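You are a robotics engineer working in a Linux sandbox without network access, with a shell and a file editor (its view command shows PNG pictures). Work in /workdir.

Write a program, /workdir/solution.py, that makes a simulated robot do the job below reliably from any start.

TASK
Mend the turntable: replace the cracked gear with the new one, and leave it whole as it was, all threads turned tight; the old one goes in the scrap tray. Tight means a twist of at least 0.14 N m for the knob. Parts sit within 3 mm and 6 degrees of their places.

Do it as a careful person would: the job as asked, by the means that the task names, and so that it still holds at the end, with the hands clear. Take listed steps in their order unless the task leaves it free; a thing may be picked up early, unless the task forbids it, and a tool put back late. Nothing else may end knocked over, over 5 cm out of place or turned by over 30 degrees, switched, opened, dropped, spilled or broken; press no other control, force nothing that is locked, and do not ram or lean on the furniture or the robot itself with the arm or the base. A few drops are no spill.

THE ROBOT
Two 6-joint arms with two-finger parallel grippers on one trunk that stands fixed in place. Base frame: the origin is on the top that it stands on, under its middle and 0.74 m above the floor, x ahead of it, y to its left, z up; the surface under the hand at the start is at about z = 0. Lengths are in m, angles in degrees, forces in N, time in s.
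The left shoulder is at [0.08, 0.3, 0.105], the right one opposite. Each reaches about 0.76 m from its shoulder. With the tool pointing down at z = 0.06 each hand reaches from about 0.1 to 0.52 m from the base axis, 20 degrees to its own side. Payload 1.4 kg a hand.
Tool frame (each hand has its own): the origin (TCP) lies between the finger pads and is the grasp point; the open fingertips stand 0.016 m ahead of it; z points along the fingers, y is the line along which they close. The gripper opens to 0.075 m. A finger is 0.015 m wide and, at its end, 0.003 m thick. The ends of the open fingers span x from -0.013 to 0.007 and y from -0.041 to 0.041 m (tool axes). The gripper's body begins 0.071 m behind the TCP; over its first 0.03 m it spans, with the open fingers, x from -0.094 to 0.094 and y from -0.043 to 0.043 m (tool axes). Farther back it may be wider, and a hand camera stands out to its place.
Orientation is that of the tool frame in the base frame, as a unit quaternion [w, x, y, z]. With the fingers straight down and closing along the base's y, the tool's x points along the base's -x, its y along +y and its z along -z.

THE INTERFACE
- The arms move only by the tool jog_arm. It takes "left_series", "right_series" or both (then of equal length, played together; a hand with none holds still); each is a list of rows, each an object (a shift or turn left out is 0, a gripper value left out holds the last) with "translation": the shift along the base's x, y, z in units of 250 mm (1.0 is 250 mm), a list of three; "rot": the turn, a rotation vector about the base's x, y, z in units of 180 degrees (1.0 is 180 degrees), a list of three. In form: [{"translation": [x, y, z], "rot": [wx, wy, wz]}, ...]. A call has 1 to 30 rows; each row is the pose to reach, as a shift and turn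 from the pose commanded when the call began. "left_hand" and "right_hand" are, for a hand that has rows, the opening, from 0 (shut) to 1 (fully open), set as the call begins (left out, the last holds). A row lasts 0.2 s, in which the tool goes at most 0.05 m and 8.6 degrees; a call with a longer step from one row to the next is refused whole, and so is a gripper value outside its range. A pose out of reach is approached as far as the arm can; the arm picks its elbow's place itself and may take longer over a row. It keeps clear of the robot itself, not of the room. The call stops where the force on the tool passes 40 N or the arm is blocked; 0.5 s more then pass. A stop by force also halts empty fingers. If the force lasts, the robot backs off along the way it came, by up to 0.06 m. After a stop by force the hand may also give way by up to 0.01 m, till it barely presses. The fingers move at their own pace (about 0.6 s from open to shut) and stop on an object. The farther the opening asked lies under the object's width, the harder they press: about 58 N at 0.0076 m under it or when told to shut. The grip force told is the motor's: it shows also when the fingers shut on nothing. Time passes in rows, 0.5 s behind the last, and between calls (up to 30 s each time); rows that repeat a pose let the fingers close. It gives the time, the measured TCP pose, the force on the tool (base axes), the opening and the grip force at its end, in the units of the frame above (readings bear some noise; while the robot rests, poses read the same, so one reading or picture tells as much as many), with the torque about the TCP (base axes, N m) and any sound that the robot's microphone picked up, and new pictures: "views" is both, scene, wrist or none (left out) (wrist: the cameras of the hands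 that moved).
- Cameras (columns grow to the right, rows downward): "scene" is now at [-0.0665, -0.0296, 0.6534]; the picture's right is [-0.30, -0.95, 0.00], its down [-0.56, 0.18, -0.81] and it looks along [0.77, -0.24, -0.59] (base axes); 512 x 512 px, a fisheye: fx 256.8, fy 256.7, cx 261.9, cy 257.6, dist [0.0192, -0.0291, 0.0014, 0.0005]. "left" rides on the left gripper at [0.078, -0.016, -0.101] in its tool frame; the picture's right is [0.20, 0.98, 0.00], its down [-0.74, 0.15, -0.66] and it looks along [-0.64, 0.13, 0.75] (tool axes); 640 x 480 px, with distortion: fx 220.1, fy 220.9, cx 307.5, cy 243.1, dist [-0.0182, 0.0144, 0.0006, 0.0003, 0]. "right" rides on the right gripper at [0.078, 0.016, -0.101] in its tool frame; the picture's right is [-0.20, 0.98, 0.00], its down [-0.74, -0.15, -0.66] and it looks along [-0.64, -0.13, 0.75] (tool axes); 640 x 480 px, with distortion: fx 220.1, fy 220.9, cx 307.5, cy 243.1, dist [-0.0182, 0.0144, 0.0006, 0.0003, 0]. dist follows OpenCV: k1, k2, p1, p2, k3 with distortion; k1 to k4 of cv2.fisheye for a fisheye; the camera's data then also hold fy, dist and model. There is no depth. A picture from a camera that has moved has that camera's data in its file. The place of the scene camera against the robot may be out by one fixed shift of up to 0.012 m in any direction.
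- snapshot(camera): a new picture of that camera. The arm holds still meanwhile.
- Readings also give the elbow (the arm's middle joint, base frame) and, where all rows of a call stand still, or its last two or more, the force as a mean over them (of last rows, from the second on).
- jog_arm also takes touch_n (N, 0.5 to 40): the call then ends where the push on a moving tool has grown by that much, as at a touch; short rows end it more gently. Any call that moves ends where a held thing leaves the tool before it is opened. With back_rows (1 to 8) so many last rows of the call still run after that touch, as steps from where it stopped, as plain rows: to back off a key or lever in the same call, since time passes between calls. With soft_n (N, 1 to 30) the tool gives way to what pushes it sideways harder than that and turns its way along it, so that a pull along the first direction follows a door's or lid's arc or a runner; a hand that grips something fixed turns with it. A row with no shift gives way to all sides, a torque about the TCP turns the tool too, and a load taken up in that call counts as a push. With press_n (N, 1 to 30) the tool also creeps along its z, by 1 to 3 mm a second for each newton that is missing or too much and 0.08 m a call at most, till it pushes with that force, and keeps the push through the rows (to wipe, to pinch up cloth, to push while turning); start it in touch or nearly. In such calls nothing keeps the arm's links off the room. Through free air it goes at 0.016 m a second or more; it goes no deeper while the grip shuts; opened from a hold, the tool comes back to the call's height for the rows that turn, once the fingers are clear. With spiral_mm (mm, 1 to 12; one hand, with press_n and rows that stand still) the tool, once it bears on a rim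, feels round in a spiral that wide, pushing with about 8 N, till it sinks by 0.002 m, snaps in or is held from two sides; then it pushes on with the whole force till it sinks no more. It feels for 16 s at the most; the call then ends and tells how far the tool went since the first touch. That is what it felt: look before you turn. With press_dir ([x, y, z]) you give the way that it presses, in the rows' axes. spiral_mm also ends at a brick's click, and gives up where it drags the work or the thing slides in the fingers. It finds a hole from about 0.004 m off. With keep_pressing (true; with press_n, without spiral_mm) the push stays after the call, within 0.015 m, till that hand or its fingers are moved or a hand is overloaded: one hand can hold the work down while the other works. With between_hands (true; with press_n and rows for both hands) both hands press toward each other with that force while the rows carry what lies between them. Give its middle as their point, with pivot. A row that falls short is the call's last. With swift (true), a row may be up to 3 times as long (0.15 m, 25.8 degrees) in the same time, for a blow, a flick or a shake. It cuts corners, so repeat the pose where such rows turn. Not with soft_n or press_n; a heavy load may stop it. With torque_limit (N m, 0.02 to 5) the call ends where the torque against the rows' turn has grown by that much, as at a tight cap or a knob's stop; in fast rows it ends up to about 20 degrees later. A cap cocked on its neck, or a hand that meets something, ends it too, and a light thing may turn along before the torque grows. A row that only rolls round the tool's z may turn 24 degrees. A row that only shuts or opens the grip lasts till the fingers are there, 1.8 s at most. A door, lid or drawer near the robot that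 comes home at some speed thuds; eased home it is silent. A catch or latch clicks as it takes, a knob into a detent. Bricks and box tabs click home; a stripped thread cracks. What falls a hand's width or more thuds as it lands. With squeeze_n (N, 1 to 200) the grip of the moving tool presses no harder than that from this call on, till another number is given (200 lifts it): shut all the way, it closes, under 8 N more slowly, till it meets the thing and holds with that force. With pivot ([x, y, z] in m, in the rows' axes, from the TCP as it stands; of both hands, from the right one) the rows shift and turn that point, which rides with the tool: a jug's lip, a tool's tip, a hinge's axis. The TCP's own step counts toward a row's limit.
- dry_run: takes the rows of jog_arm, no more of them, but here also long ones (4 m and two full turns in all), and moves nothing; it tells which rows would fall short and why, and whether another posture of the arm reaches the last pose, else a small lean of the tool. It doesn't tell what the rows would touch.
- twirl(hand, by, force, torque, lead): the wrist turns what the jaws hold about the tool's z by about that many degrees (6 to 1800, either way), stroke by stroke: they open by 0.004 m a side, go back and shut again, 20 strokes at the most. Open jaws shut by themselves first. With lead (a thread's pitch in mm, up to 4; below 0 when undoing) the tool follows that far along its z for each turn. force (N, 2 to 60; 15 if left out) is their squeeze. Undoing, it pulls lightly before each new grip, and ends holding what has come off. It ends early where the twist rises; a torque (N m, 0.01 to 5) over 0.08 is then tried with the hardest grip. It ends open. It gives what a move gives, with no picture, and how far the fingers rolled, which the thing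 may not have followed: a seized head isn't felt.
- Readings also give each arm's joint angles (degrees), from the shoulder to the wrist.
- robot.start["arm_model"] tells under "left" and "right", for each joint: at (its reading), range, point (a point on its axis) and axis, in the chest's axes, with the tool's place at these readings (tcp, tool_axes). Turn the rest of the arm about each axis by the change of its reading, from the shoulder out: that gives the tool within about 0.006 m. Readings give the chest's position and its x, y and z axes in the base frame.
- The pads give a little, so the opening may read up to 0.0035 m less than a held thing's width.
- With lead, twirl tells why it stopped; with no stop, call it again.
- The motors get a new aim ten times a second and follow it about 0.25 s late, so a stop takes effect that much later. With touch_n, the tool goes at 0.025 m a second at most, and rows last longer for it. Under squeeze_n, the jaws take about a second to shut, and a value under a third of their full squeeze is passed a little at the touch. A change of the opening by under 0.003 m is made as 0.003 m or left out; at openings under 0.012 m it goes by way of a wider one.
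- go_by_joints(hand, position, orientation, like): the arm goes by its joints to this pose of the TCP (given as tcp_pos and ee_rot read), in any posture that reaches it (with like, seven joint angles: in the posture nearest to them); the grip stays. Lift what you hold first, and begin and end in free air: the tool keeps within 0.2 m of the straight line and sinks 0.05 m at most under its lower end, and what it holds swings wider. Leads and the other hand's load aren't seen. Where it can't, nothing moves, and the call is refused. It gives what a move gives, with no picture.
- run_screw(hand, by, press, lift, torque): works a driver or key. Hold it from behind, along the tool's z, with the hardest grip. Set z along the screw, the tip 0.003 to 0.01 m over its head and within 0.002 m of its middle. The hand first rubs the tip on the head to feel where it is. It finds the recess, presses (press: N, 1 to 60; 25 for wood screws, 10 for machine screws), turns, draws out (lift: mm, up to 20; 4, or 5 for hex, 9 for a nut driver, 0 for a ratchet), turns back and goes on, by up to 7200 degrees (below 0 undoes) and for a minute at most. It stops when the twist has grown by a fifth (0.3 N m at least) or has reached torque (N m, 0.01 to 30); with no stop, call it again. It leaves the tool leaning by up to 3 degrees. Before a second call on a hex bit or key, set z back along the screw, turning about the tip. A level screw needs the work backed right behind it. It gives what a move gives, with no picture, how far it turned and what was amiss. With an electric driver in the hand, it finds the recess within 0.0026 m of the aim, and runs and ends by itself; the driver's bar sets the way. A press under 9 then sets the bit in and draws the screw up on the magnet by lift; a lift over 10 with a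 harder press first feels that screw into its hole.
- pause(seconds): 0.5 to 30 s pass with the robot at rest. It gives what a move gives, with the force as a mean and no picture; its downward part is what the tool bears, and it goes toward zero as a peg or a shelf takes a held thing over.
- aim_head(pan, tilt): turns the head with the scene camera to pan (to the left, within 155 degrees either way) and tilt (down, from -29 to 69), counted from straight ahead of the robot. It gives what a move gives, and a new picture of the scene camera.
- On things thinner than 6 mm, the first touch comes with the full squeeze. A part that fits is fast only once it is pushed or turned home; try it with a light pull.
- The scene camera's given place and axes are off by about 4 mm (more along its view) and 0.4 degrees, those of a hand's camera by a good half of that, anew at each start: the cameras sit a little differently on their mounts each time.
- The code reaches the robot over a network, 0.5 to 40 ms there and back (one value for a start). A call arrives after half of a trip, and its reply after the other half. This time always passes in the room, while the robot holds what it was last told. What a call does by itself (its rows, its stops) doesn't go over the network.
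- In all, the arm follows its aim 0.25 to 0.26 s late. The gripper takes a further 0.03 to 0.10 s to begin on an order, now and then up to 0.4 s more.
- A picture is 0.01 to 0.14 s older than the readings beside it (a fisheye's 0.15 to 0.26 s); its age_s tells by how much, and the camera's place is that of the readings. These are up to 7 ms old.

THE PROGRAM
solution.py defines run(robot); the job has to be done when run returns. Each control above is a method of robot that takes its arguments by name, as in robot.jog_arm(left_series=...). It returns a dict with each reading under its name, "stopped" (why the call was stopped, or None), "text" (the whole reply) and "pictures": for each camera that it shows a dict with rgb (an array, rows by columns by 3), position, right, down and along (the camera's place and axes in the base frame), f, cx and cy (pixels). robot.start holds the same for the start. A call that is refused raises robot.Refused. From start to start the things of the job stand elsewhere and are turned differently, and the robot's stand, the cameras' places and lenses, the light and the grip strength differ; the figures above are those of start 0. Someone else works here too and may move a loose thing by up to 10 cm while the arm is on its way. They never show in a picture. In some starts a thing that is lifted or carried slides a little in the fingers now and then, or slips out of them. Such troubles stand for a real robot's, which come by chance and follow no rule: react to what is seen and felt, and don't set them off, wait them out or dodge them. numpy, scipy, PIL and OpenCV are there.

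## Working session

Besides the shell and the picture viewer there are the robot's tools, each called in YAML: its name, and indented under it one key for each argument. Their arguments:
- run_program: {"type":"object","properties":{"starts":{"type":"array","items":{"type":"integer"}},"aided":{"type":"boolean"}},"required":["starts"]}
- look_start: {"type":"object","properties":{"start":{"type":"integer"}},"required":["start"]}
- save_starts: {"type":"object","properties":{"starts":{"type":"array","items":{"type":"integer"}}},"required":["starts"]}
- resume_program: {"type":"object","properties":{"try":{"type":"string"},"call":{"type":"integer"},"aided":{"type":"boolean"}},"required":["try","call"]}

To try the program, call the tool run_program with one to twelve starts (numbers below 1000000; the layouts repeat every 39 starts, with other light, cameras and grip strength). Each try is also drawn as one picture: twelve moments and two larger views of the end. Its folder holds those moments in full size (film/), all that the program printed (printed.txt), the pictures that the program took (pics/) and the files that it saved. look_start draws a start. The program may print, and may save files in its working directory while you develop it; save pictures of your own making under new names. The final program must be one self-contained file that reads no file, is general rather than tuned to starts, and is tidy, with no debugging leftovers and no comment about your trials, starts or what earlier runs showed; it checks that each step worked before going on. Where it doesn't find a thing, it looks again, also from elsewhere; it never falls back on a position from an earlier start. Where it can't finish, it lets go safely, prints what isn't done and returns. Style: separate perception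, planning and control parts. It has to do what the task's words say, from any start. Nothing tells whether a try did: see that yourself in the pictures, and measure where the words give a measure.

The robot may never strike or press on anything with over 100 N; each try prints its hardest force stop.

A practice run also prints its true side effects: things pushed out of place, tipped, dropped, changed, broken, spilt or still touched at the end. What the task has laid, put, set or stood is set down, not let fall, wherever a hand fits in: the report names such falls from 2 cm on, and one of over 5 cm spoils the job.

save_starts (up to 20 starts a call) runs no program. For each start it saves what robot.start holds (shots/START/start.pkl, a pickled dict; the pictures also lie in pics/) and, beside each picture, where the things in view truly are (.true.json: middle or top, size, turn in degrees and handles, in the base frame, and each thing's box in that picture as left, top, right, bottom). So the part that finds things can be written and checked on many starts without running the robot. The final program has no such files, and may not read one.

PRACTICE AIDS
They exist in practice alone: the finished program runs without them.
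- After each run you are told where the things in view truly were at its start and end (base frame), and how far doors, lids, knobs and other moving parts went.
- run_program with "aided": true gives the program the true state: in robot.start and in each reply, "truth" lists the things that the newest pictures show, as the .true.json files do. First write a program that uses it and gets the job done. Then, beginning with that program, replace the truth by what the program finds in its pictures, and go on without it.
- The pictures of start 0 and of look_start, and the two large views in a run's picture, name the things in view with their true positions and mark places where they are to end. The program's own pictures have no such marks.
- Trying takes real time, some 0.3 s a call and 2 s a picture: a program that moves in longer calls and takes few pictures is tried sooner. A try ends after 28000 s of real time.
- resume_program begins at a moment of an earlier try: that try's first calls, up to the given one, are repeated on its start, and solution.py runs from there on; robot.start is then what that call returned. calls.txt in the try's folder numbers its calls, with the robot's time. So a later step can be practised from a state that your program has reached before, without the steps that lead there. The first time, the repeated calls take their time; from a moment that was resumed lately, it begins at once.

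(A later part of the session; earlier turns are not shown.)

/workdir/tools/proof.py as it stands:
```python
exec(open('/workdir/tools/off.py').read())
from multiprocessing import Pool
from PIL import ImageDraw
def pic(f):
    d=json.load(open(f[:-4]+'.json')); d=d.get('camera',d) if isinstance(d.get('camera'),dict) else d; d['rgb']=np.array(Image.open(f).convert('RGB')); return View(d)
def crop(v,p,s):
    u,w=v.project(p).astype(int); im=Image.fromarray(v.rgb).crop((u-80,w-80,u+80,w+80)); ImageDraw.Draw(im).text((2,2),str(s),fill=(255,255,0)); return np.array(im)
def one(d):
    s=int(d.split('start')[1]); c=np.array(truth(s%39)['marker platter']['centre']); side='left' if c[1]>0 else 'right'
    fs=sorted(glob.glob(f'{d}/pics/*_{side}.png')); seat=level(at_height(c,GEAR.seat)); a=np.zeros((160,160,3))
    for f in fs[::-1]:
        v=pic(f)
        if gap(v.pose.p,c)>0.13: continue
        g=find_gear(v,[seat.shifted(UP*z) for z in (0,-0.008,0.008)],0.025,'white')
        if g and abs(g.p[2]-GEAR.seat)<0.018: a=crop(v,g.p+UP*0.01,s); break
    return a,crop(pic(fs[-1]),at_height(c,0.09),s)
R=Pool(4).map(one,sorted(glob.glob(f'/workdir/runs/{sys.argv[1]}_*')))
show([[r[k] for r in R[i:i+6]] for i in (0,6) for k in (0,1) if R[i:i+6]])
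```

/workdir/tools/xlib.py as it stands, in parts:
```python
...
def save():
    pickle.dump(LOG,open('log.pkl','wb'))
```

View /workdir/view/a.png

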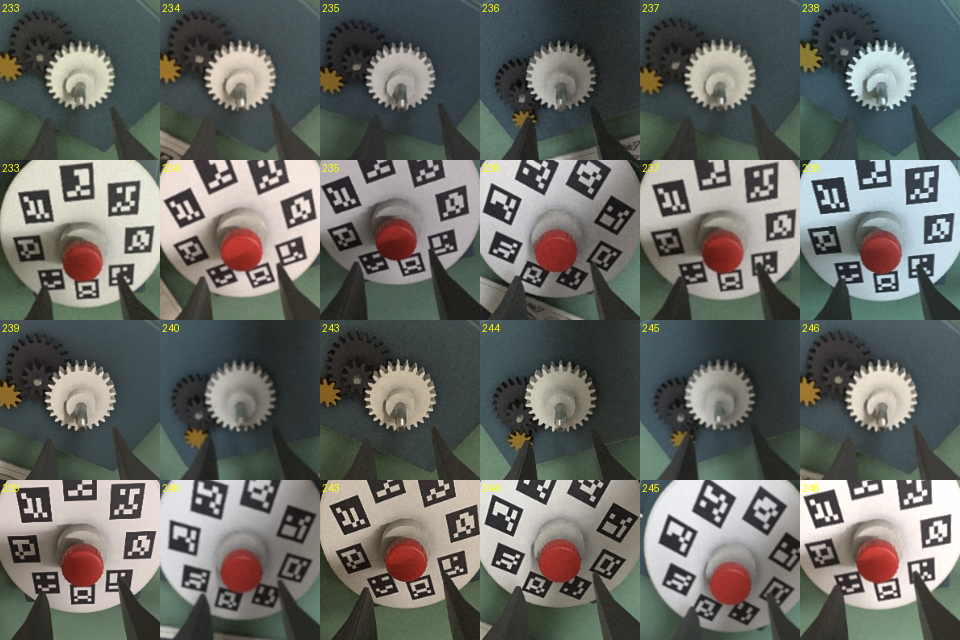

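run_program:
  starts: [247,248,249,250,251,252,253,254,255,256,257,258]

```text
start 247: the program ran to its end; ended at 404 s after 309 calls; force stops 0; side effects: none; picture: runs/078_start247/film.png
truly, at the start (base frame, m): new gear middle [0.16, 0.218, 0.01], turned -36.0 degrees; marker platter middle [0.277, 0.4, 0.077], turned -90.0 degrees; knob middle [0.277, 0.4, 0.098], turned -90.0 degrees; scrap tray top [0.328, 0.188, 0.004], turned -78.0 degrees; slotted cover middle [0.392, -0.28, 0.004], turned -88.0 degrees; leaflet middle [0.596, -0.28, 0.133], turned -90.0 degrees; gripper finger middle [0.377, -0.115, 0.043], turned -100.0 degrees; toothed rack middle [0.302, -0.484, 0.017], turned 95.0 degrees; servo middle [0.215, -0.12, 0.025], turned -78.0 degrees; rubber pad middle [0.367, -0.035, 0.012], turned -75.0 degrees; toothed rack middle [0.282, -0.076, 0.017], turned -85.0 degrees; pinion middle [0.217, -0.04, 0.009], turned 0.0 degrees; leaflet middle [0.541, 0.465, 0.133], turned -95.0 degrees; scrap tray middle [0.328, 0.188, 0.014], turned -78.0 degrees
truly, at the end (base frame, m): marker platter middle [0.277, 0.4, 0.077], turned -91.0 degrees; knob middle [0.277, 0.4, 0.098], turned 66.0 degrees; cracked gear middle [0.329, 0.186, 0.014], turned -150.0 degrees; scrap tray top [0.328, 0.188, 0.004], turned -78.0 degrees; slotted cover middle [0.392, -0.28, 0.004], turned -88.0 degrees; scrap tray middle [0.328, 0.188, 0.014], turned -78.0 degrees; leaflet middle [0.596, -0.28, 0.133], turned -90.0 degrees; gripper finger middle [0.377, -0.115, 0.043], turned -100.0 degrees; toothed rack middle [0.302, -0.484, 0.017], turned 95.0 degrees; servo middle [0.215, -0.12, 0.025], turned -78.0 degrees; rubber pad middle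 [0.367, -0.035, 0.012], turned -75.0 degrees; toothed rack middle [0.282, -0.076, 0.017], turned -85.0 degrees; leaflet middle [0.541, 0.465, 0.133], turned -95.0 degrees; pinion middle [0.217, -0.04, 0.009], turned 0.0 degrees
The turntable is mended.

start 248: the program ran to its end; ended at 405 s after 287 calls; force stops 0; side effects: none; picture: runs/078_start248/film.png
truly, at the start (base frame, m): new gear middle [0.154, -0.161, 0.01], turned 87.0 degrees; marker platter middle [0.277, -0.1, 0.077], turned -90.0 degrees; knob middle [0.277, -0.1, 0.098], turned -90.0 degrees; scrap tray top [0.292, -0.294, 0.004], turned -89.0 degrees; scrap tray middle [0.292, -0.294, 0.014], turned -89.0 degrees; leaflet middle [0.54, -0.082, 0.133], turned -85.0 degrees; rubber pad middle [0.367, -0.535, 0.012], turned -75.0 degrees; toothed rack middle [0.282, -0.576, 0.017], turned -85.0 degrees; pinion middle [0.217, -0.54, 0.009], turned 0.0 degrees; gripper finger middle [0.377, -0.615, 0.043], turned -100.0 degrees; servo middle [0.215, -0.62, 0.025], turned -78.0 degrees
truly, at the end (base frame, m): idler wheel middle [0.277, -0.136, 0.047], turned -90.0 degrees; marker platter middle [0.277, -0.1, 0.077], turned -89.0 degrees; knob middle [0.277, -0.1, 0.098], turned 42.0 degrees; cracked gear middle [0.291, -0.297, 0.014], turned -150.0 degrees; scrap tray top [0.292, -0.294, 0.004], turned -89.0 degrees; scrap tray middle [0.292, -0.294, 0.014], turned -89.0 degrees; rubber pad middle [0.367, -0.535, 0.012], turned -75.0 degrees; pinion middle [0.217, -0.54, 0.009], turned 0.0 degrees; toothed rack middle [0.282, -0.576, 0.017], turned -85.0 degrees; leaflet middle [0.54, -0.082, 0.133], turned -85.0 degrees; gripper finger middle [0.377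, -0.615, 0.043], turned -100.0 degrees; servo middle [0.215, -0.62, 0.025], turned -78.0 degrees
The turntable is mended.

start 249: the program ran to its end; ended at 430 s after 301 calls; force stops 0; side effects: none; picture: runs/078_start249/film.png
truly, at the start (base frame, m): new gear middle [0.155, -0.115, 0.01], turned 45.0 degrees; marker platter middle [0.277, -0.1, 0.077], turned -90.0 degrees; knob middle [0.277, -0.1, 0.098], turned -90.0 degrees; scrap tray top [0.29, -0.312, 0.004], turned -60.0 degrees; scrap tray middle [0.29, -0.312, 0.014], turned -60.0 degrees; rubber pad middle [0.367, -0.535, 0.012], turned -75.0 degrees; leaflet middle [0.556, -0.051, 0.133], turned -87.0 degrees; toothed rack middle [0.282, -0.576, 0.017], turned -85.0 degrees; pinion middle [0.217, -0.54, 0.009], turned 0.0 degrees; gripper finger middle [0.377, -0.615, 0.043], turned -100.0 degrees; servo middle [0.215, -0.62, 0.025], turned -78.0 degrees
truly, at the end (base frame, m): idler wheel middle [0.277, -0.136, 0.047], turned -90.0 degrees; marker platter middle [0.277, -0.1, 0.077], turned -90.0 degrees; knob middle [0.277, -0.1, 0.098], turned 53.0 degrees; cracked gear middle [0.298, -0.31, 0.014], turned -136.0 degrees; scrap tray top [0.29, -0.312, 0.004], turned -60.0 degrees; scrap tray middle [0.29, -0.312, 0.014], turned -60.0 degrees; rubber pad middle [0.367, -0.535, 0.012], turned -75.0 degrees; pinion middle [0.217, -0.54, 0.009], turned 0.0 degrees; toothed rack middle [0.282, -0.576, 0.017], turned -85.0 degrees; gripper finger middle [0.377, -0.615, 0.043], turned -100.0 degrees; servo middle [0.215, -0.62, 0.025], turned -78.0 degrees; leaflet middle [0.556, -0.051, 0.133], turned -87.0 degrees
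The turntable is mended.

start 250: the program ran to its end; ended at 389 s after 284 calls; force stops 0; side effects: none; picture: runs/078_start250/film.png
truly, at the start (base frame, m): new gear middle [0.313, -0.391, 0.01], turned 50.0 degrees; marker platter middle [0.267, -0.158, 0.077], turned -45.0 degrees; knob middle [0.267, -0.158, 0.098], turned -45.0 degrees; scrap tray top [0.457, -0.339, 0.004], turned 153.0 degrees; scrap tray middle [0.457, -0.339, 0.014], turned 153.0 degrees; pinion middle [0.535, -0.511, 0.009], turned 45.0 degrees; rubber pad middle [0.638, -0.402, 0.012], turned -30.0 degrees; leaflet middle [0.583, -0.027, 0.133], turned -40.0 degrees; servo middle [0.591, -0.569, 0.025], turned -33.0 degrees; gripper finger middle [0.701, -0.451, 0.043], turned -55.0 degrees
truly, at the end (base frame, m): marker platter middle [0.266, -0.158, 0.077], turned -45.0 degrees; knob middle [0.267, -0.158, 0.098], turned 104.0 degrees; cracked gear middle [0.457, -0.337, 0.014], turned -68.0 degrees; scrap tray top [0.457, -0.339, 0.004], turned 153.0 degrees; scrap tray middle [0.457, -0.339, 0.014], turned 153.0 degrees; leaflet middle [0.583, -0.027, 0.133], turned -40.0 degrees; pinion middle [0.535, -0.511, 0.009], turned 45.0 degrees; rubber pad middle [0.638, -0.402, 0.012], turned -30.0 degrees; servo middle [0.591, -0.569, 0.025], turned -33.0 degrees
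The turntable is mended.

start 251: the program ran to its end; ended at 396 s after 285 calls; force stops 0; side effects: none; picture: runs/078_start251/film.png
truly, at the start (base frame, m): new gear middle [0.163, -0.2, 0.01], turned 88.0 degrees; marker platter middle [0.277, -0.15, 0.077], turned -90.0 degrees; knob middle [0.277, -0.15, 0.098], turned -90.0 degrees; scrap tray top [0.315, -0.393, 0.004], turned -127.0 degrees; scrap tray middle [0.315, -0.393, 0.014], turned -127.0 degrees; leaflet middle [0.547, -0.056, 0.133], turned -83.0 degrees; rubber pad middle [0.367, -0.585, 0.012], turned -75.0 degrees; toothed rack middle [0.282, -0.626, 0.017], turned -85.0 degrees; pinion middle [0.217, -0.59, 0.009], turned 0.0 degrees; gripper finger middle [0.377, -0.665, 0.043], turned -100.0 degrees; servo middle [0.215, -0.67, 0.025], turned -78.0 degrees
truly, at the end (base frame, m): idler wheel middle [0.277, -0.186, 0.047], turned -90.0 degrees; marker platter middle [0.277, -0.15, 0.077], turned -90.0 degrees; knob middle [0.277, -0.15, 0.098], turned 53.0 degrees; cracked gear middle [0.316, -0.39, 0.014], turned -138.0 degrees; scrap tray top [0.315, -0.393, 0.004], turned -127.0 degrees; scrap tray middle [0.315, -0.393, 0.014], turned -127.0 degrees; rubber pad middle [0.367, -0.585, 0.012], turned -75.0 degrees; pinion middle [0.217, -0.59, 0.009], turned 0.0 degrees; toothed rack middle [0.282, -0.626, 0.017], turned -85.0 degrees; leaflet middle [0.547, -0.056, 0.133], turned -83.0 degrees; gripper finger middle [0.377, -0.665, 0.043], turned -100.0 degrees; servo middle [0.215, -0.67, 0.025], turned -78.0 degrees
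The turntable is mended.

start 252: the program ran to its end; ended at 395 s after 282 calls; force stops 0; side effects: none; picture: runs/078_start252/film.png
truly, at the start (base frame, m): new gear middle [0.088, -0.141, 0.01], turned -91.0 degrees; marker platter middle [0.227, -0.1, 0.077], turned -90.0 degrees; knob middle [0.227, -0.1, 0.098], turned -90.0 degrees; scrap tray top [0.282, -0.262, 0.004], turned 24.0 degrees; leaflet middle [0.553, -0.227, 0.133], turned -87.0 degrees; scrap tray middle [0.282, -0.262, 0.014], turned 24.0 degrees; rubber pad middle [0.317, -0.535, 0.012], turned -75.0 degrees; gripper finger middle [0.327, -0.615, 0.043], turned -100.0 degrees; toothed rack middle [0.232, -0.576, 0.017], turned -85.0 degrees; pinion middle [0.167, -0.54, 0.009], turned 0.0 degrees; servo middle [0.165, -0.62, 0.025], turned -78.0 degrees
truly, at the end (base frame, m): idler wheel middle [0.227, -0.136, 0.047], turned -90.0 degrees; marker platter middle [0.227, -0.1, 0.077], turned -90.0 degrees; knob middle [0.227, -0.1, 0.098], turned 57.0 degrees; cracked gear middle [0.29, -0.264, 0.014], turned -119.0 degrees; scrap tray top [0.282, -0.262, 0.004], turned 24.0 degrees; scrap tray middle [0.282, -0.262, 0.014], turned 24.0 degrees; leaflet middle [0.553, -0.227, 0.133], turned -87.0 degrees; rubber pad middle [0.317, -0.535, 0.012], turned -75.0 degrees; toothed rack middle [0.232, -0.576, 0.017], turned -85.0 degrees; pinion middle [0.167, -0.54, 0.009], turned 0.0 degrees; gripper finger middle [0.327, -0.615, 0.043], turned -100.0 degrees; servo middle [0.165, -0.62, 0.025], turned -78.0 degrees
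The turntable is mended.

start 253: the program ran to its end; ended at 382 s after 279 calls; force stops 0; side effects: none; picture: runs/078_start253/film.png
truly, at the start (base frame, m): new gear middle [0.215, -0.222, 0.01], turned -149.0 degrees; marker platter middle [0.277, -0.1, 0.077], turned -90.0 degrees; knob middle [0.277, -0.1, 0.098], turned -90.0 degrees; scrap tray top [0.369, -0.283, 0.004], turned -88.0 degrees; scrap tray middle [0.369, -0.283, 0.014], turned -88.0 degrees; rubber pad middle [0.367, -0.535, 0.012], turned -75.0 degrees; toothed rack middle [0.282, -0.576, 0.017], turned -85.0 degrees; leaflet middle [0.562, -0.015, 0.133], turned -97.0 degrees; pinion middle [0.217, -0.54, 0.009], turned 0.0 degrees; gripper finger middle [0.377, -0.615, 0.043], turned -100.0 degrees; servo middle [0.215, -0.62, 0.025], turned -78.0 degrees
truly, at the end (base frame, m): idler wheel middle [0.277, -0.136, 0.047], turned -90.0 degrees; marker platter middle [0.277, -0.1, 0.077], turned -90.0 degrees; knob middle [0.277, -0.1, 0.098], turned 47.0 degrees; cracked gear middle [0.371, -0.284, 0.014], turned -127.0 degrees; scrap tray top [0.369, -0.283, 0.004], turned -88.0 degrees; scrap tray middle [0.369, -0.283, 0.014], turned -88.0 degrees; rubber pad middle [0.367, -0.535, 0.012], turned -75.0 degrees; pinion middle [0.217, -0.54, 0.009], turned 0.0 degrees; toothed rack middle [0.282, -0.576, 0.017], turned -85.0 degrees; leaflet middle [0.562, -0.015, 0.133], turned -97.0 degrees; gripper finger middle [0.377, -0.615, 0.043], turned -100.0 degrees; servo middle [0.215, -0.62, 0.025], turned -78.0 degrees
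The turntable is mended.

start 254: the program ran to its end; ended at 393 s after 280 calls; force stops 0; side effects: none; picture: runs/078_start254/film.png
truly, at the start (base frame, m): new gear middle [0.358, -0.44, 0.01], turned -140.0 degrees; marker platter middle [0.267, -0.158, 0.077], turned -45.0 degrees; knob middle [0.267, -0.158, 0.098], turned -45.0 degrees; scrap tray top [0.43, -0.263, 0.004], turned -55.0 degrees; scrap tray middle [0.43, -0.263, 0.014], turned -55.0 degrees; leaflet middle [0.475, -0.018, 0.133], turned -46.0 degrees; pinion middle [0.535, -0.511, 0.009], turned 45.0 degrees; rubber pad middle [0.638, -0.402, 0.012], turned -30.0 degrees; toothed rack middle [0.606, -0.491, 0.017], turned -40.0 degrees; gripper finger middle [0.701, -0.451, 0.043], turned -55.0 degrees
truly, at the end (base frame, m): marker platter middle [0.267, -0.157, 0.077], turned -45.0 degrees; knob middle [0.267, -0.158, 0.098], turned 106.0 degrees; cracked gear middle [0.442, -0.267, 0.014], turned -74.0 degrees; scrap tray top [0.43, -0.263, 0.004], turned -55.0 degrees; scrap tray middle [0.43, -0.263, 0.014], turned -55.0 degrees; leaflet middle [0.475, -0.018, 0.133], turned -46.0 degrees; pinion middle [0.535, -0.511, 0.009], turned 45.0 degrees; rubber pad middle [0.638, -0.402, 0.012], turned -30.0 degrees; servo middle [0.591, -0.569, 0.025], turned -33.0 degrees
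The turntable is mended.

start 255: the program ran to its end; ended at 464 s after 319 calls; force stops 0; side effects: none; picture: runs/078_start255/film.png
truly, at the start (base frame, m): new gear middle [0.27, -0.319, 0.01], turned 36.0 degrees; marker platter middle [0.277, -0.1, 0.077], turned -90.0 degrees; knob middle [0.277, -0.1, 0.098], turned -90.0 degrees; scrap tray top [0.432, -0.293, 0.004], turned -75.0 degrees; scrap tray middle [0.432, -0.293, 0.014], turned -75.0 degrees; rubber pad middle [0.367, -0.535, 0.012], turned -75.0 degrees; leaflet middle [0.555, 0.019, 0.133], turned -76.0 degrees; toothed rack middle [0.282, -0.576, 0.017], turned -85.0 degrees; pinion middle [0.217, -0.54, 0.009], turned 0.0 degrees; gripper finger middle [0.377, -0.615, 0.043], turned -100.0 degrees; servo middle [0.215, -0.62, 0.025], turned -78.0 degrees
truly, at the end (base frame, m): idler wheel middle [0.277, -0.136, 0.047], turned -90.0 degrees; marker platter middle [0.277, -0.1, 0.077], turned -91.0 degrees; knob middle [0.277, -0.1, 0.098], turned -106.0 degrees; cracked gear middle [0.432, -0.295, 0.014], turned -154.0 degrees; scrap tray top [0.432, -0.293, 0.004], turned -75.0 degrees; scrap tray middle [0.432, -0.293, 0.014], turned -75.0 degrees; rubber pad middle [0.367, -0.535, 0.012], turned -75.0 degrees; pinion middle [0.217, -0.54, 0.009], turned 0.0 degrees; toothed rack middle [0.282, -0.576, 0.017], turned -85.0 degrees; leaflet middle [0.555, 0.019, 0.133], turned -76.0 degrees; gripper finger middle [0.377, -0.615, 0.043], turned -100.0 degrees; servo middle [0.215, -0.62, 0.025], turned -78.0 degrees
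The turntable is mended.

start 256: the program ran to its end; ended at 391 s after 280 calls; force stops 0; side effects: none; picture: runs/078_start256/film.png
truly, at the start (base frame, m): new gear middle [0.272, -0.373, 0.01], turned -149.0 degrees; marker platter middle [0.267, -0.158, 0.077], turned -45.0 degrees; knob middle [0.267, -0.158, 0.098], turned -45.0 degrees; scrap tray top [0.422, -0.285, 0.004], turned -78.0 degrees; scrap tray middle [0.422, -0.285, 0.014], turned -78.0 degrees; pinion middle [0.535, -0.511, 0.009], turned 45.0 degrees; rubber pad middle [0.638, -0.402, 0.012], turned -30.0 degrees; toothed rack middle [0.606, -0.491, 0.017], turned -40.0 degrees; leaflet middle [0.535, -0.01, 0.133], turned -51.0 degrees; servo middle [0.591, -0.569, 0.025], turned -33.0 degrees
truly, at the end (base frame, m): marker platter middle [0.266, -0.158, 0.077], turned -44.0 degrees; knob middle [0.267, -0.158, 0.098], turned 123.0 degrees; cracked gear middle [0.424, -0.285, 0.014], turned -58.0 degrees; scrap tray top [0.422, -0.285, 0.004], turned -78.0 degrees; scrap tray middle [0.422, -0.285, 0.014], turned -78.0 degrees; leaflet middle [0.535, -0.01, 0.133], turned -51.0 degrees; rubber pad middle [0.638, -0.402, 0.012], turned -30.0 degrees; servo middle [0.591, -0.569, 0.025], turned -33.0 degrees
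The turntable is mended.

start 257: the program ran to its end; ended at 403 s after 298 calls; force stops 0; side effects: none; picture: runs/078_start257/film.png
truly, at the start (base frame, m): new gear middle [0.16, -0.189, 0.01], turned -113.0 degrees; marker platter middle [0.277, -0.1, 0.077], turned -90.0 degrees; knob middle [0.277, -0.1, 0.098], turned -90.0 degrees; scrap tray top [0.243, -0.378, 0.004], turned 86.0 degrees; scrap tray middle [0.243, -0.378, 0.014], turned 86.0 degrees; rubber pad middle [0.367, -0.535, 0.012], turned -75.0 degrees; toothed rack middle [0.282, -0.576, 0.017], turned -85.0 degrees; leaflet middle [0.545, -0.004, 0.133], turned -88.0 degrees; pinion middle [0.217, -0.54, 0.009], turned 0.0 degrees; gripper finger middle [0.377, -0.615, 0.043], turned -100.0 degrees; servo middle [0.215, -0.62, 0.025], turned -78.0 degrees
truly, at the end (base frame, m): idler wheel middle [0.277, -0.136, 0.047], turned -90.0 degrees; marker platter middle [0.277, -0.1, 0.077], turned -90.0 degrees; knob middle [0.277, -0.1, 0.098], turned 36.0 degrees; cracked gear middle [0.241, -0.381, 0.014], turned -157.0 degrees; scrap tray top [0.243, -0.378, 0.004], turned 86.0 degrees; scrap tray middle [0.243, -0.378, 0.014], turned 86.0 degrees; rubber pad middle [0.367, -0.535, 0.012], turned -75.0 degrees; pinion middle [0.217, -0.54, 0.009], turned 0.0 degrees; toothed rack middle [0.282, -0.576, 0.017], turned -85.0 degrees; leaflet middle [0.545, -0.004, 0.133], turned -88.0 degrees; gripper finger middle [0.377, -0.615, 0.043], turned -100.0 degrees; servo middle [0.215, -0.62, 0.025], turned -78.0 degrees
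The turntable is mended.

start 258: the program ran to its end; ended at 402 s after 291 calls; force stops 0; side effects: none; picture: runs/078_start258/film.png
truly, at the start (base frame, m): new gear middle [0.268, -0.218, 0.011], turned -3.0 degrees; marker platter middle [0.277, -0.1, 0.077], turned -90.0 degrees; knob middle [0.277, -0.1, 0.098], turned -90.0 degrees; scrap tray top [0.345, -0.377, 0.004], turned 169.0 degrees; scrap tray middle [0.345, -0.377, 0.014], turned 169.0 degrees; rubber pad middle [0.367, -0.535, 0.012], turned -75.0 degrees; toothed rack middle [0.282, -0.576, 0.017], turned -85.0 degrees; pinion middle [0.217, -0.54, 0.009], turned 0.0 degrees; leaflet middle [0.559, 0.008, 0.133], turned -74.0 degrees; gripper finger middle [0.377, -0.615, 0.043], turned -100.0 degrees; servo middle [0.215, -0.62, 0.025], turned -78.0 degrees
truly, at the end (base frame, m): idler wheel middle [0.277, -0.136, 0.047], turned -90.0 degrees; marker platter middle [0.277, -0.1, 0.077], turned -91.0 degrees; knob middle [0.277, -0.1, 0.098], turned 42.0 degrees; cracked gear middle [0.336, -0.378, 0.014], turned -149.0 degrees; scrap tray top [0.345, -0.377, 0.004], turned 169.0 degrees; scrap tray middle [0.345, -0.377, 0.014], turned 169.0 degrees; rubber pad middle [0.367, -0.535, 0.012], turned -75.0 degrees; pinion middle [0.217, -0.54, 0.009], turned 0.0 degrees; toothed rack middle [0.282, -0.576, 0.017], turned -85.0 degrees; leaflet middle [0.559, 0.008, 0.133], turned -74.0 degrees; gripper finger middle [0.377, -0.615, 0.043], turned -100.0 degrees; servo middle [0.215, -0.62, 0.025], turned -78.0 degrees
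The turntable is mended.
```

run_program:
  starts: [259,260,261,262,263,264,265,266,267,268,269,270]

```text
start 259: the program ran to its end; ended at 412 s after 302 calls; force stops 0; side effects: none; picture: runs/079_start259/film.png
truly, at the start (base frame, m): new gear middle [0.356, -0.398, 0.01], turned 77.0 degrees; marker platter middle [0.267, -0.158, 0.077], turned -45.0 degrees; knob middle [0.267, -0.158, 0.098], turned -45.0 degrees; scrap tray top [0.478, -0.338, 0.004], turned -4.0 degrees; scrap tray middle [0.478, -0.338, 0.014], turned -4.0 degrees; leaflet middle [0.479, -0.021, 0.133], turned -47.0 degrees; pinion middle [0.535, -0.511, 0.009], turned 45.0 degrees; rubber pad middle [0.638, -0.402, 0.012], turned -30.0 degrees; toothed rack middle [0.606, -0.491, 0.017], turned -40.0 degrees; servo middle [0.591, -0.569, 0.025], turned -33.0 degrees
truly, at the end (base frame, m): marker platter middle [0.267, -0.158, 0.077], turned -44.0 degrees; knob middle [0.267, -0.158, 0.098], turned 107.0 degrees; cracked gear middle [0.474, -0.336, 0.014], turned -68.0 degrees; scrap tray top [0.478, -0.338, 0.004], turned -4.0 degrees; scrap tray middle [0.478, -0.338, 0.014], turned -4.0 degrees; leaflet middle [0.479, -0.021, 0.133], turned -47.0 degrees; pinion middle [0.535, -0.511, 0.009], turned 45.0 degrees; rubber pad middle [0.638, -0.402, 0.012], turned -30.0 degrees; servo middle [0.591, -0.569, 0.025], turned -33.0 degrees
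Trouble at 'put the platter aside': the platter slipped out of the fingers.
The turntable is mended.

start 260: the program ran to its end; ended at 390 s after 282 calls; force stops 0; side effects: none; picture: runs/079_start260/film.png
truly, at the start (base frame, m): new gear middle [0.307, -0.342, 0.01], turned -88.0 degrees; marker platter middle [0.267, -0.158, 0.077], turned -45.0 degrees; knob middle [0.267, -0.158, 0.098], turned -45.0 degrees; scrap tray top [0.456, -0.21, 0.004], turned -69.0 degrees; scrap tray middle [0.456, -0.21, 0.014], turned -69.0 degrees; pinion middle [0.535, -0.511, 0.009], turned 45.0 degrees; rubber pad middle [0.638, -0.402, 0.012], turned -30.0 degrees; toothed rack middle [0.606, -0.491, 0.017], turned -40.0 degrees; leaflet middle [0.487, 0.064, 0.133], turned -48.0 degrees; servo middle [0.591, -0.569, 0.025], turned -33.0 degrees
truly, at the end (base frame, m): marker platter middle [0.267, -0.158, 0.077], turned -45.0 degrees; knob middle [0.267, -0.158, 0.098], turned 96.0 degrees; cracked gear middle [0.462, -0.212, 0.014], turned -83.0 degrees; scrap tray top [0.456, -0.21, 0.004], turned -69.0 degrees; scrap tray middle [0.456, -0.21, 0.014], turned -69.0 degrees; leaflet middle [0.487, 0.064, 0.133], turned -48.0 degrees; pinion middle [0.535, -0.511, 0.009], turned 45.0 degrees; rubber pad middle [0.638, -0.402, 0.012], turned -30.0 degrees; servo middle [0.591, -0.569, 0.025], turned -33.0 degrees
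The turntable is mended.

start 261: the program ran to its end; ended at 396 s after 307 calls; force stops 0; side effects: none; picture: runs/079_start261/film.png
truly, at the start (base frame, m): new gear middle [0.149, -0.195, 0.01], turned -15.0 degrees; marker platter middle [0.277, -0.1, 0.077], turned -90.0 degrees; knob middle [0.277, -0.1, 0.098], turned -90.0 degrees; scrap tray top [0.299, -0.307, 0.004], turned 7.0 degrees; scrap tray middle [0.299, -0.307, 0.014], turned 7.0 degrees; leaflet middle [0.548, -0.216, 0.133], turned -107.0 degrees; rubber pad middle [0.367, -0.535, 0.012], turned -75.0 degrees; toothed rack middle [0.282, -0.576, 0.017], turned -85.0 degrees; pinion middle [0.217, -0.54, 0.009], turned 0.0 degrees; gripper finger middle [0.377, -0.615, 0.043], turned -100.0 degrees; servo middle [0.215, -0.62, 0.025], turned -78.0 degrees
truly, at the end (base frame, m): idler wheel middle [0.277, -0.136, 0.047], turned -90.0 degrees; marker platter middle [0.277, -0.1, 0.077], turned -90.0 degrees; knob middle [0.277, -0.1, 0.098], turned 45.0 degrees; cracked gear middle [0.295, -0.308, 0.014], turned -134.0 degrees; scrap tray top [0.299, -0.307, 0.004], turned 7.0 degrees; scrap tray middle [0.299, -0.307, 0.014], turned 7.0 degrees; leaflet middle [0.548, -0.216, 0.133], turned -107.0 degrees; rubber pad middle [0.367, -0.535, 0.012], turned -75.0 degrees; pinion middle [0.217, -0.54, 0.009], turned 0.0 degrees; toothed rack middle [0.282, -0.576, 0.017], turned -85.0 degrees; gripper finger middle [0.377, -0.615, 0.043], turned -100.0 degrees; servo middle [0.215, -0.62, 0.025], turned -78.0 degrees
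The turntable is mended.

start 262: the program ran to its end; ended at 398 s after 288 calls; force stops 0; side effects: none; picture: runs/079_start262/film.png
truly, at the start (base frame, m): new gear middle [0.166, -0.176, 0.01], turned 152.0 degrees; marker platter middle [0.277, -0.1, 0.077], turned -90.0 degrees; knob middle [0.277, -0.1, 0.098], turned -90.0 degrees; scrap tray top [0.255, -0.298, 0.004], turned -90.0 degrees; scrap tray middle [0.255, -0.298, 0.014], turned -90.0 degrees; leaflet middle [0.597, -0.198, 0.133], turned -83.0 degrees; rubber pad middle [0.367, -0.535, 0.012], turned -75.0 degrees; toothed rack middle [0.282, -0.576, 0.017], turned -85.0 degrees; pinion middle [0.217, -0.54, 0.009], turned 0.0 degrees; gripper finger middle [0.377, -0.615, 0.043], turned -100.0 degrees; servo middle [0.215, -0.62, 0.025], turned -78.0 degrees
truly, at the end (base frame, m): idler wheel middle [0.277, -0.136, 0.047], turned -90.0 degrees; marker platter middle [0.277, -0.1, 0.077], turned -90.0 degrees; knob middle [0.277, -0.1, 0.098], turned 25.0 degrees; cracked gear middle [0.257, -0.3, 0.014], turned -133.0 degrees; scrap tray top [0.255, -0.298, 0.004], turned -90.0 degrees; scrap tray middle [0.255, -0.298, 0.014], turned -90.0 degrees; rubber pad middle [0.367, -0.535, 0.012], turned -75.0 degrees; pinion middle [0.217, -0.54, 0.009], turned 0.0 degrees; toothed rack middle [0.282, -0.576, 0.017], turned -85.0 degrees; leaflet middle [0.597, -0.198, 0.133], turned -83.0 degrees; gripper finger middle [0.377, -0.615, 0.043], turned -100.0 degrees; servo middle [0.215, -0.62, 0.025], turned -78.0 degrees
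The turntable is mended.

start 263: the program ran to its end; ended at 421 s after 295 calls; force stops 0; side effects: none; picture: runs/079_start263/film.png
truly, at the start (base frame, m): new gear middle [0.317, -0.344, 0.01], turned 146.0 degrees; marker platter middle [0.267, -0.158, 0.077], turned -45.0 degrees; knob middle [0.267, -0.158, 0.098], turned -45.0 degrees; scrap tray top [0.464, -0.318, 0.004], turned 10.0 degrees; scrap tray middle [0.464, -0.318, 0.014], turned 10.0 degrees; pinion middle [0.535, -0.511, 0.009], turned 45.0 degrees; rubber pad middle [0.638, -0.402, 0.012], turned -30.0 degrees; leaflet middle [0.436, 0.033, 0.133], turned -54.0 degrees; servo middle [0.591, -0.569, 0.025], turned -33.0 degrees; gripper finger middle [0.701, -0.451, 0.043], turned -55.0 degrees
truly, at the end (base frame, m): marker platter middle [0.266, -0.158, 0.077], turned -45.0 degrees; knob middle [0.267, -0.158, 0.098], turned 123.0 degrees; cracked gear middle [0.465, -0.322, 0.014], turned -84.0 degrees; scrap tray top [0.464, -0.318, 0.004], turned 10.0 degrees; scrap tray middle [0.464, -0.318, 0.014], turned 10.0 degrees; pinion middle [0.535, -0.511, 0.009], turned 45.0 degrees; leaflet middle [0.436, 0.033, 0.133], turned -54.0 degrees; rubber pad middle [0.638, -0.402, 0.012], turned -30.0 degrees; toothed rack middle [0.606, -0.491, 0.017], turned -40.0 degrees; servo middle [0.591, -0.569, 0.025], turned -33.0 degrees; gripper finger middle [0.701, -0.451, 0.043], turned -55.0 degrees
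The turntable is mended.

start 264: the program ran to its end; ended at 399 s after 288 calls; force stops 0; side effects: none; picture: runs/079_start264/film.png
truly, at the start (base frame, m): new gear middle [0.253, 0.204, 0.01], turned 25.0 degrees; marker platter middle [0.277, 0.4, 0.077], turned -90.0 degrees; knob middle [0.277, 0.4, 0.098], turned -90.0 degrees; scrap tray top [0.393, 0.166, 0.004], turned -111.0 degrees; slotted cover middle [0.392, -0.28, 0.004], turned -88.0 degrees; leaflet middle [0.596, -0.28, 0.133], turned -90.0 degrees; gripper finger middle [0.377, -0.115, 0.043], turned -100.0 degrees; toothed rack middle [0.302, -0.484, 0.017], turned 95.0 degrees; servo middle [0.215, -0.12, 0.025], turned -78.0 degrees; rubber pad middle [0.367, -0.035, 0.012], turned -75.0 degrees; toothed rack middle [0.282, -0.076, 0.017], turned -85.0 degrees; leaflet middle [0.493, 0.488, 0.133], turned -89.0 degrees; pinion middle [0.217, -0.04, 0.009], turned 0.0 degrees
truly, at the end (base frame, m): marker platter middle [0.277, 0.4, 0.077], turned -90.0 degrees; knob middle [0.277, 0.4, 0.098], turned 45.0 degrees; cracked gear middle [0.395, 0.167, 0.014], turned -135.0 degrees; scrap tray top [0.393, 0.166, 0.004], turned -111.0 degrees; slotted cover middle [0.392, -0.28, 0.004], turned -88.0 degrees; leaflet middle [0.596, -0.28, 0.133], turned -90.0 degrees; gripper finger middle [0.377, -0.115, 0.043], turned -100.0 degrees; scrap tray middle [0.393, 0.166, 0.014], turned -111.0 degrees; toothed rack middle [0.302, -0.484, 0.017], turned 95.0 degrees; leaflet middle [0.493, 0.488, 0.133], turned -89.0 degrees; servo middle [0.215, -0.12, 0.025], turned -78.0 degrees; rubber pad middle [0.367, -0.035, 0.012], turned -75.0 degrees; toothed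 rack middle [0.282, -0.076, 0.017], turned -85.0 degrees; pinion middle [0.217, -0.04, 0.009], turned 0.0 degrees
The turntable is mended.

start 265: the program ran to its end; ended at 441 s after 319 calls; force stops 0; side effects: none; picture: runs/079_start265/film.png
truly, at the start (base frame, m): new gear middle [0.149, -0.197, 0.01], turned -117.0 degrees; marker platter middle [0.196, -0.087, 0.077], turned -45.0 degrees; knob middle [0.196, -0.087, 0.098], turned -45.0 degrees; scrap tray top [0.264, -0.304, 0.004], turned 88.0 degrees; scrap tray middle [0.264, -0.304, 0.014], turned 88.0 degrees; leaflet middle [0.357, 0.035, 0.133], turned -44.0 degrees; pinion middle [0.465, -0.441, 0.009], turned 45.0 degrees; rubber pad middle [0.567, -0.331, 0.012], turned -30.0 degrees; toothed rack middle [0.536, -0.42, 0.017], turned -40.0 degrees; servo middle [0.52, -0.499, 0.025], turned -33.0 degrees; gripper finger middle [0.631, -0.38, 0.043], turned -55.0 degrees; slotted cover middle [0.758, -0.486, 0.004], turned -43.0 degrees
truly, at the end (base frame, m): idler wheel middle [0.221, -0.112, 0.047], turned -45.0 degrees; marker platter middle [0.196, -0.087, 0.077], turned -45.0 degrees; knob middle [0.196, -0.087, 0.098], turned -2.0 degrees; cracked gear middle [0.267, -0.309, 0.014], turned -89.0 degrees; scrap tray top [0.264, -0.304, 0.004], turned 88.0 degrees; scrap tray middle [0.264, -0.304, 0.014], turned 88.0 degrees; leaflet middle [0.357, 0.035, 0.133], turned -44.0 degrees; toothed rack middle [0.536, -0.42, 0.017], turned -40.0 degrees; rubber pad middle [0.567, -0.331, 0.012], turned -30.0 degrees; servo middle [0.52, -0.499, 0.025], turned -33.0 degrees; gripper finger middle [0.631, -0.38, 0.043], turned -55.0 degrees
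The turntable is mended.

start 266: the program ran to its end; ended at 403 s after 313 calls; force stops 0; side effects: none; picture: runs/079_start266/film.png
truly, at the start (base frame, m): new gear middle [0.141, 0.238, 0.01], turned 2.0 degrees; marker platter middle [0.277, 0.4, 0.077], turned -90.0 degrees; knob middle [0.277, 0.4, 0.098], turned -90.0 degrees; scrap tray top [0.329, 0.214, 0.004], turned -88.0 degrees; slotted cover middle [0.392, -0.28, 0.004], turned -88.0 degrees; leaflet middle [0.596, -0.28, 0.133], turned -90.0 degrees; gripper finger middle [0.377, -0.115, 0.043], turned -100.0 degrees; toothed rack middle [0.302, -0.484, 0.017], turned 95.0 degrees; servo middle [0.215, -0.12, 0.025], turned -78.0 degrees; rubber pad middle [0.367, -0.035, 0.012], turned -75.0 degrees; toothed rack middle [0.282, -0.076, 0.017], turned -85.0 degrees; leaflet middle [0.484, 0.512, 0.133], turned -90.0 degrees; pinion middle [0.217, -0.04, 0.009], turned 0.0 degrees; scrap tray middle [0.329, 0.214, 0.014], turned -88.0 degrees
truly, at the end (base frame, m): marker platter middle [0.277, 0.4, 0.077], turned -91.0 degrees; knob middle [0.277, 0.4, 0.098], turned 62.0 degrees; cracked gear middle [0.332, 0.213, 0.014], turned -148.0 degrees; scrap tray top [0.329, 0.214, 0.004], turned -88.0 degrees; slotted cover middle [0.392, -0.28, 0.004], turned -88.0 degrees; scrap tray middle [0.329, 0.214, 0.014], turned -88.0 degrees; leaflet middle [0.596, -0.28, 0.133], turned -90.0 degrees; gripper finger middle [0.377, -0.115, 0.043], turned -100.0 degrees; toothed rack middle [0.302, -0.484, 0.017], turned 95.0 degrees; leaflet middle [0.484, 0.512, 0.133], turned -90.0 degrees; servo middle [0.215, -0.12, 0.025], turned -78.0 degrees; rubber pad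 middle [0.367, -0.035, 0.012], turned -75.0 degrees; toothed rack middle [0.282, -0.076, 0.017], turned -85.0 degrees; pinion middle [0.217, -0.04, 0.009], turned 0.0 degrees
The turntable is mended.

start 267: the program ran to its end; ended at 405 s after 296 calls; force stops 0; side effects: none; picture: runs/079_start267/film.png
truly, at the start (base frame, m): new gear middle [0.144, -0.157, 0.01], turned -138.0 degrees; marker platter middle [0.277, -0.1, 0.077], turned -90.0 degrees; knob middle [0.277, -0.1, 0.098], turned -90.0 degrees; scrap tray top [0.333, -0.268, 0.004], turned -68.0 degrees; scrap tray middle [0.333, -0.268, 0.014], turned -68.0 degrees; leaflet middle [0.56, -0.195, 0.133], turned -86.0 degrees; rubber pad middle [0.367, -0.535, 0.012], turned -75.0 degrees; toothed rack middle [0.282, -0.576, 0.017], turned -85.0 degrees; pinion middle [0.217, -0.54, 0.009], turned 0.0 degrees; gripper finger middle [0.377, -0.615, 0.043], turned -100.0 degrees; servo middle [0.215, -0.62, 0.025], turned -78.0 degrees
truly, at the end (base frame, m): idler wheel middle [0.277, -0.136, 0.047], turned -90.0 degrees; marker platter middle [0.277, -0.1, 0.077], turned -90.0 degrees; knob middle [0.277, -0.1, 0.098], turned 42.0 degrees; cracked gear middle [0.337, -0.267, 0.014], turned -126.0 degrees; scrap tray top [0.333, -0.268, 0.004], turned -68.0 degrees; scrap tray middle [0.333, -0.268, 0.014], turned -68.0 degrees; leaflet middle [0.56, -0.195, 0.133], turned -86.0 degrees; rubber pad middle [0.367, -0.535, 0.012], turned -75.0 degrees; pinion middle [0.217, -0.54, 0.009], turned 0.0 degrees; toothed rack middle [0.282, -0.576, 0.017], turned -85.0 degrees; gripper finger middle [0.377, -0.615, 0.043], turned -100.0 degrees; servo middle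 [0.215, -0.62, 0.025], turned -78.0 degrees
The turntable is mended.

start 268: the program ran to its end; ended at 394 s after 289 calls; force stops 0; side effects: none; picture: runs/079_start268/film.png
truly, at the start (base frame, m): new gear middle [0.371, -0.388, 0.01], turned -127.0 degrees; marker platter middle [0.267, -0.158, 0.077], turned -45.0 degrees; knob middle [0.267, -0.158, 0.098], turned -45.0 degrees; scrap tray top [0.475, -0.267, 0.004], turned -42.0 degrees; scrap tray middle [0.475, -0.267, 0.014], turned -42.0 degrees; pinion middle [0.535, -0.511, 0.009], turned 45.0 degrees; rubber pad middle [0.638, -0.402, 0.012], turned -30.0 degrees; leaflet middle [0.501, 0.031, 0.133], turned -55.0 degrees
truly, at the end (base frame, m): marker platter middle [0.267, -0.158, 0.077], turned -45.0 degrees; knob middle [0.267, -0.158, 0.098], turned 105.0 degrees; cracked gear middle [0.475, -0.261, 0.014], turned -74.0 degrees; scrap tray top [0.475, -0.267, 0.004], turned -42.0 degrees; scrap tray middle [0.475, -0.267, 0.014], turned -42.0 degrees; leaflet middle [0.501, 0.031, 0.133], turned -55.0 degrees; rubber pad middle [0.638, -0.402, 0.012], turned -30.0 degrees; servo middle [0.591, -0.569, 0.025], turned -33.0 degrees
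The turntable is mended.

start 269: the program ran to its end; ended at 388 s after 284 calls; force stops 0; side effects: none; picture: runs/079_start269/film.png
truly, at the start (base frame, m): new gear middle [0.222, -0.351, 0.01], turned 29.0 degrees; marker platter middle [0.267, -0.158, 0.077], turned -45.0 degrees; knob middle [0.267, -0.158, 0.098], turned -45.0 degrees; scrap tray top [0.463, -0.312, 0.004], turned -78.0 degrees; scrap tray middle [0.463, -0.312, 0.014], turned -78.0 degrees; pinion middle [0.535, -0.511, 0.009], turned 45.0 degrees; rubber pad middle [0.638, -0.402, 0.012], turned -30.0 degrees; leaflet middle [0.581, -0.021, 0.133], turned -38.0 degrees; gripper finger middle [0.701, -0.451, 0.043], turned -55.0 degrees
truly, at the end (base frame, m): marker platter middle [0.266, -0.158, 0.077], turned -45.0 degrees; knob middle [0.267, -0.158, 0.098], turned 109.0 degrees; cracked gear middle [0.469, -0.311, 0.014], turned -80.0 degrees; scrap tray top [0.463, -0.312, 0.004], turned -78.0 degrees; scrap tray middle [0.463, -0.312, 0.014], turned -78.0 degrees; leaflet middle [0.581, -0.021, 0.133], turned -38.0 degrees; rubber pad middle [0.638, -0.402, 0.012], turned -30.0 degrees; servo middle [0.591, -0.569, 0.025], turned -33.0 degrees
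The turntable is mended.

start 270: the program ran to its end; ended at 418 s after 291 calls; force stops 0; side effects: none; picture: runs/079_start270/film.png
truly, at the start (base frame, m): new gear middle [0.177, -0.136, 0.01], turned 7.0 degrees; marker platter middle [0.277, -0.1, 0.077], turned -90.0 degrees; knob middle [0.277, -0.1, 0.098], turned -90.0 degrees; scrap tray top [0.253, -0.297, 0.004], turned -91.0 degrees; scrap tray middle [0.253, -0.297, 0.014], turned -91.0 degrees; leaflet middle [0.598, -0.17, 0.133], turned -92.0 degrees; rubber pad middle [0.367, -0.535, 0.012], turned -75.0 degrees; toothed rack middle [0.282, -0.576, 0.017], turned -85.0 degrees; pinion middle [0.217, -0.54, 0.009], turned 0.0 degrees; gripper finger middle [0.377, -0.615, 0.043], turned -100.0 degrees; servo middle [0.215, -0.62, 0.025], turned -78.0 degrees
truly, at the end (base frame, m): idler wheel middle [0.277, -0.136, 0.047], turned -90.0 degrees; marker platter middle [0.277, -0.1, 0.077], turned -90.0 degrees; knob middle [0.277, -0.1, 0.098], turned 38.0 degrees; cracked gear middle [0.261, -0.301, 0.014], turned -148.0 degrees; scrap tray top [0.253, -0.297, 0.004], turned -91.0 degrees; scrap tray middle [0.253, -0.297, 0.014], turned -91.0 degrees; rubber pad middle [0.367, -0.535, 0.012], turned -75.0 degrees; pinion middle [0.217, -0.54, 0.009], turned 0.0 degrees; toothed rack middle [0.282, -0.576, 0.017], turned -85.0 degrees; leaflet middle [0.598, -0.17, 0.133], turned -92.0 degrees; gripper finger middle [0.377, -0.615, 0.043], turned -100.0 degrees; servo middle [0.215, -0.62, 0.025], turned -78.0 degrees
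The turntable is mended.
```

```bash
cd /workdir && python3 tools/proof.py 078 && cp view/a.png view/p78.png && python3 tools/proof.py 079 && python3 -c "
from PIL import Image
a,b=Image.open('view/p78.png'),Image.open('view/a.png'); s=Image.new('RGB',(a.width,a.height*2)); s.paste(a,(0,0)); s.paste(b,(0,a.height)); s.resize((768,1024)).save('view/p79.png')"
```

```text
(no output)
```

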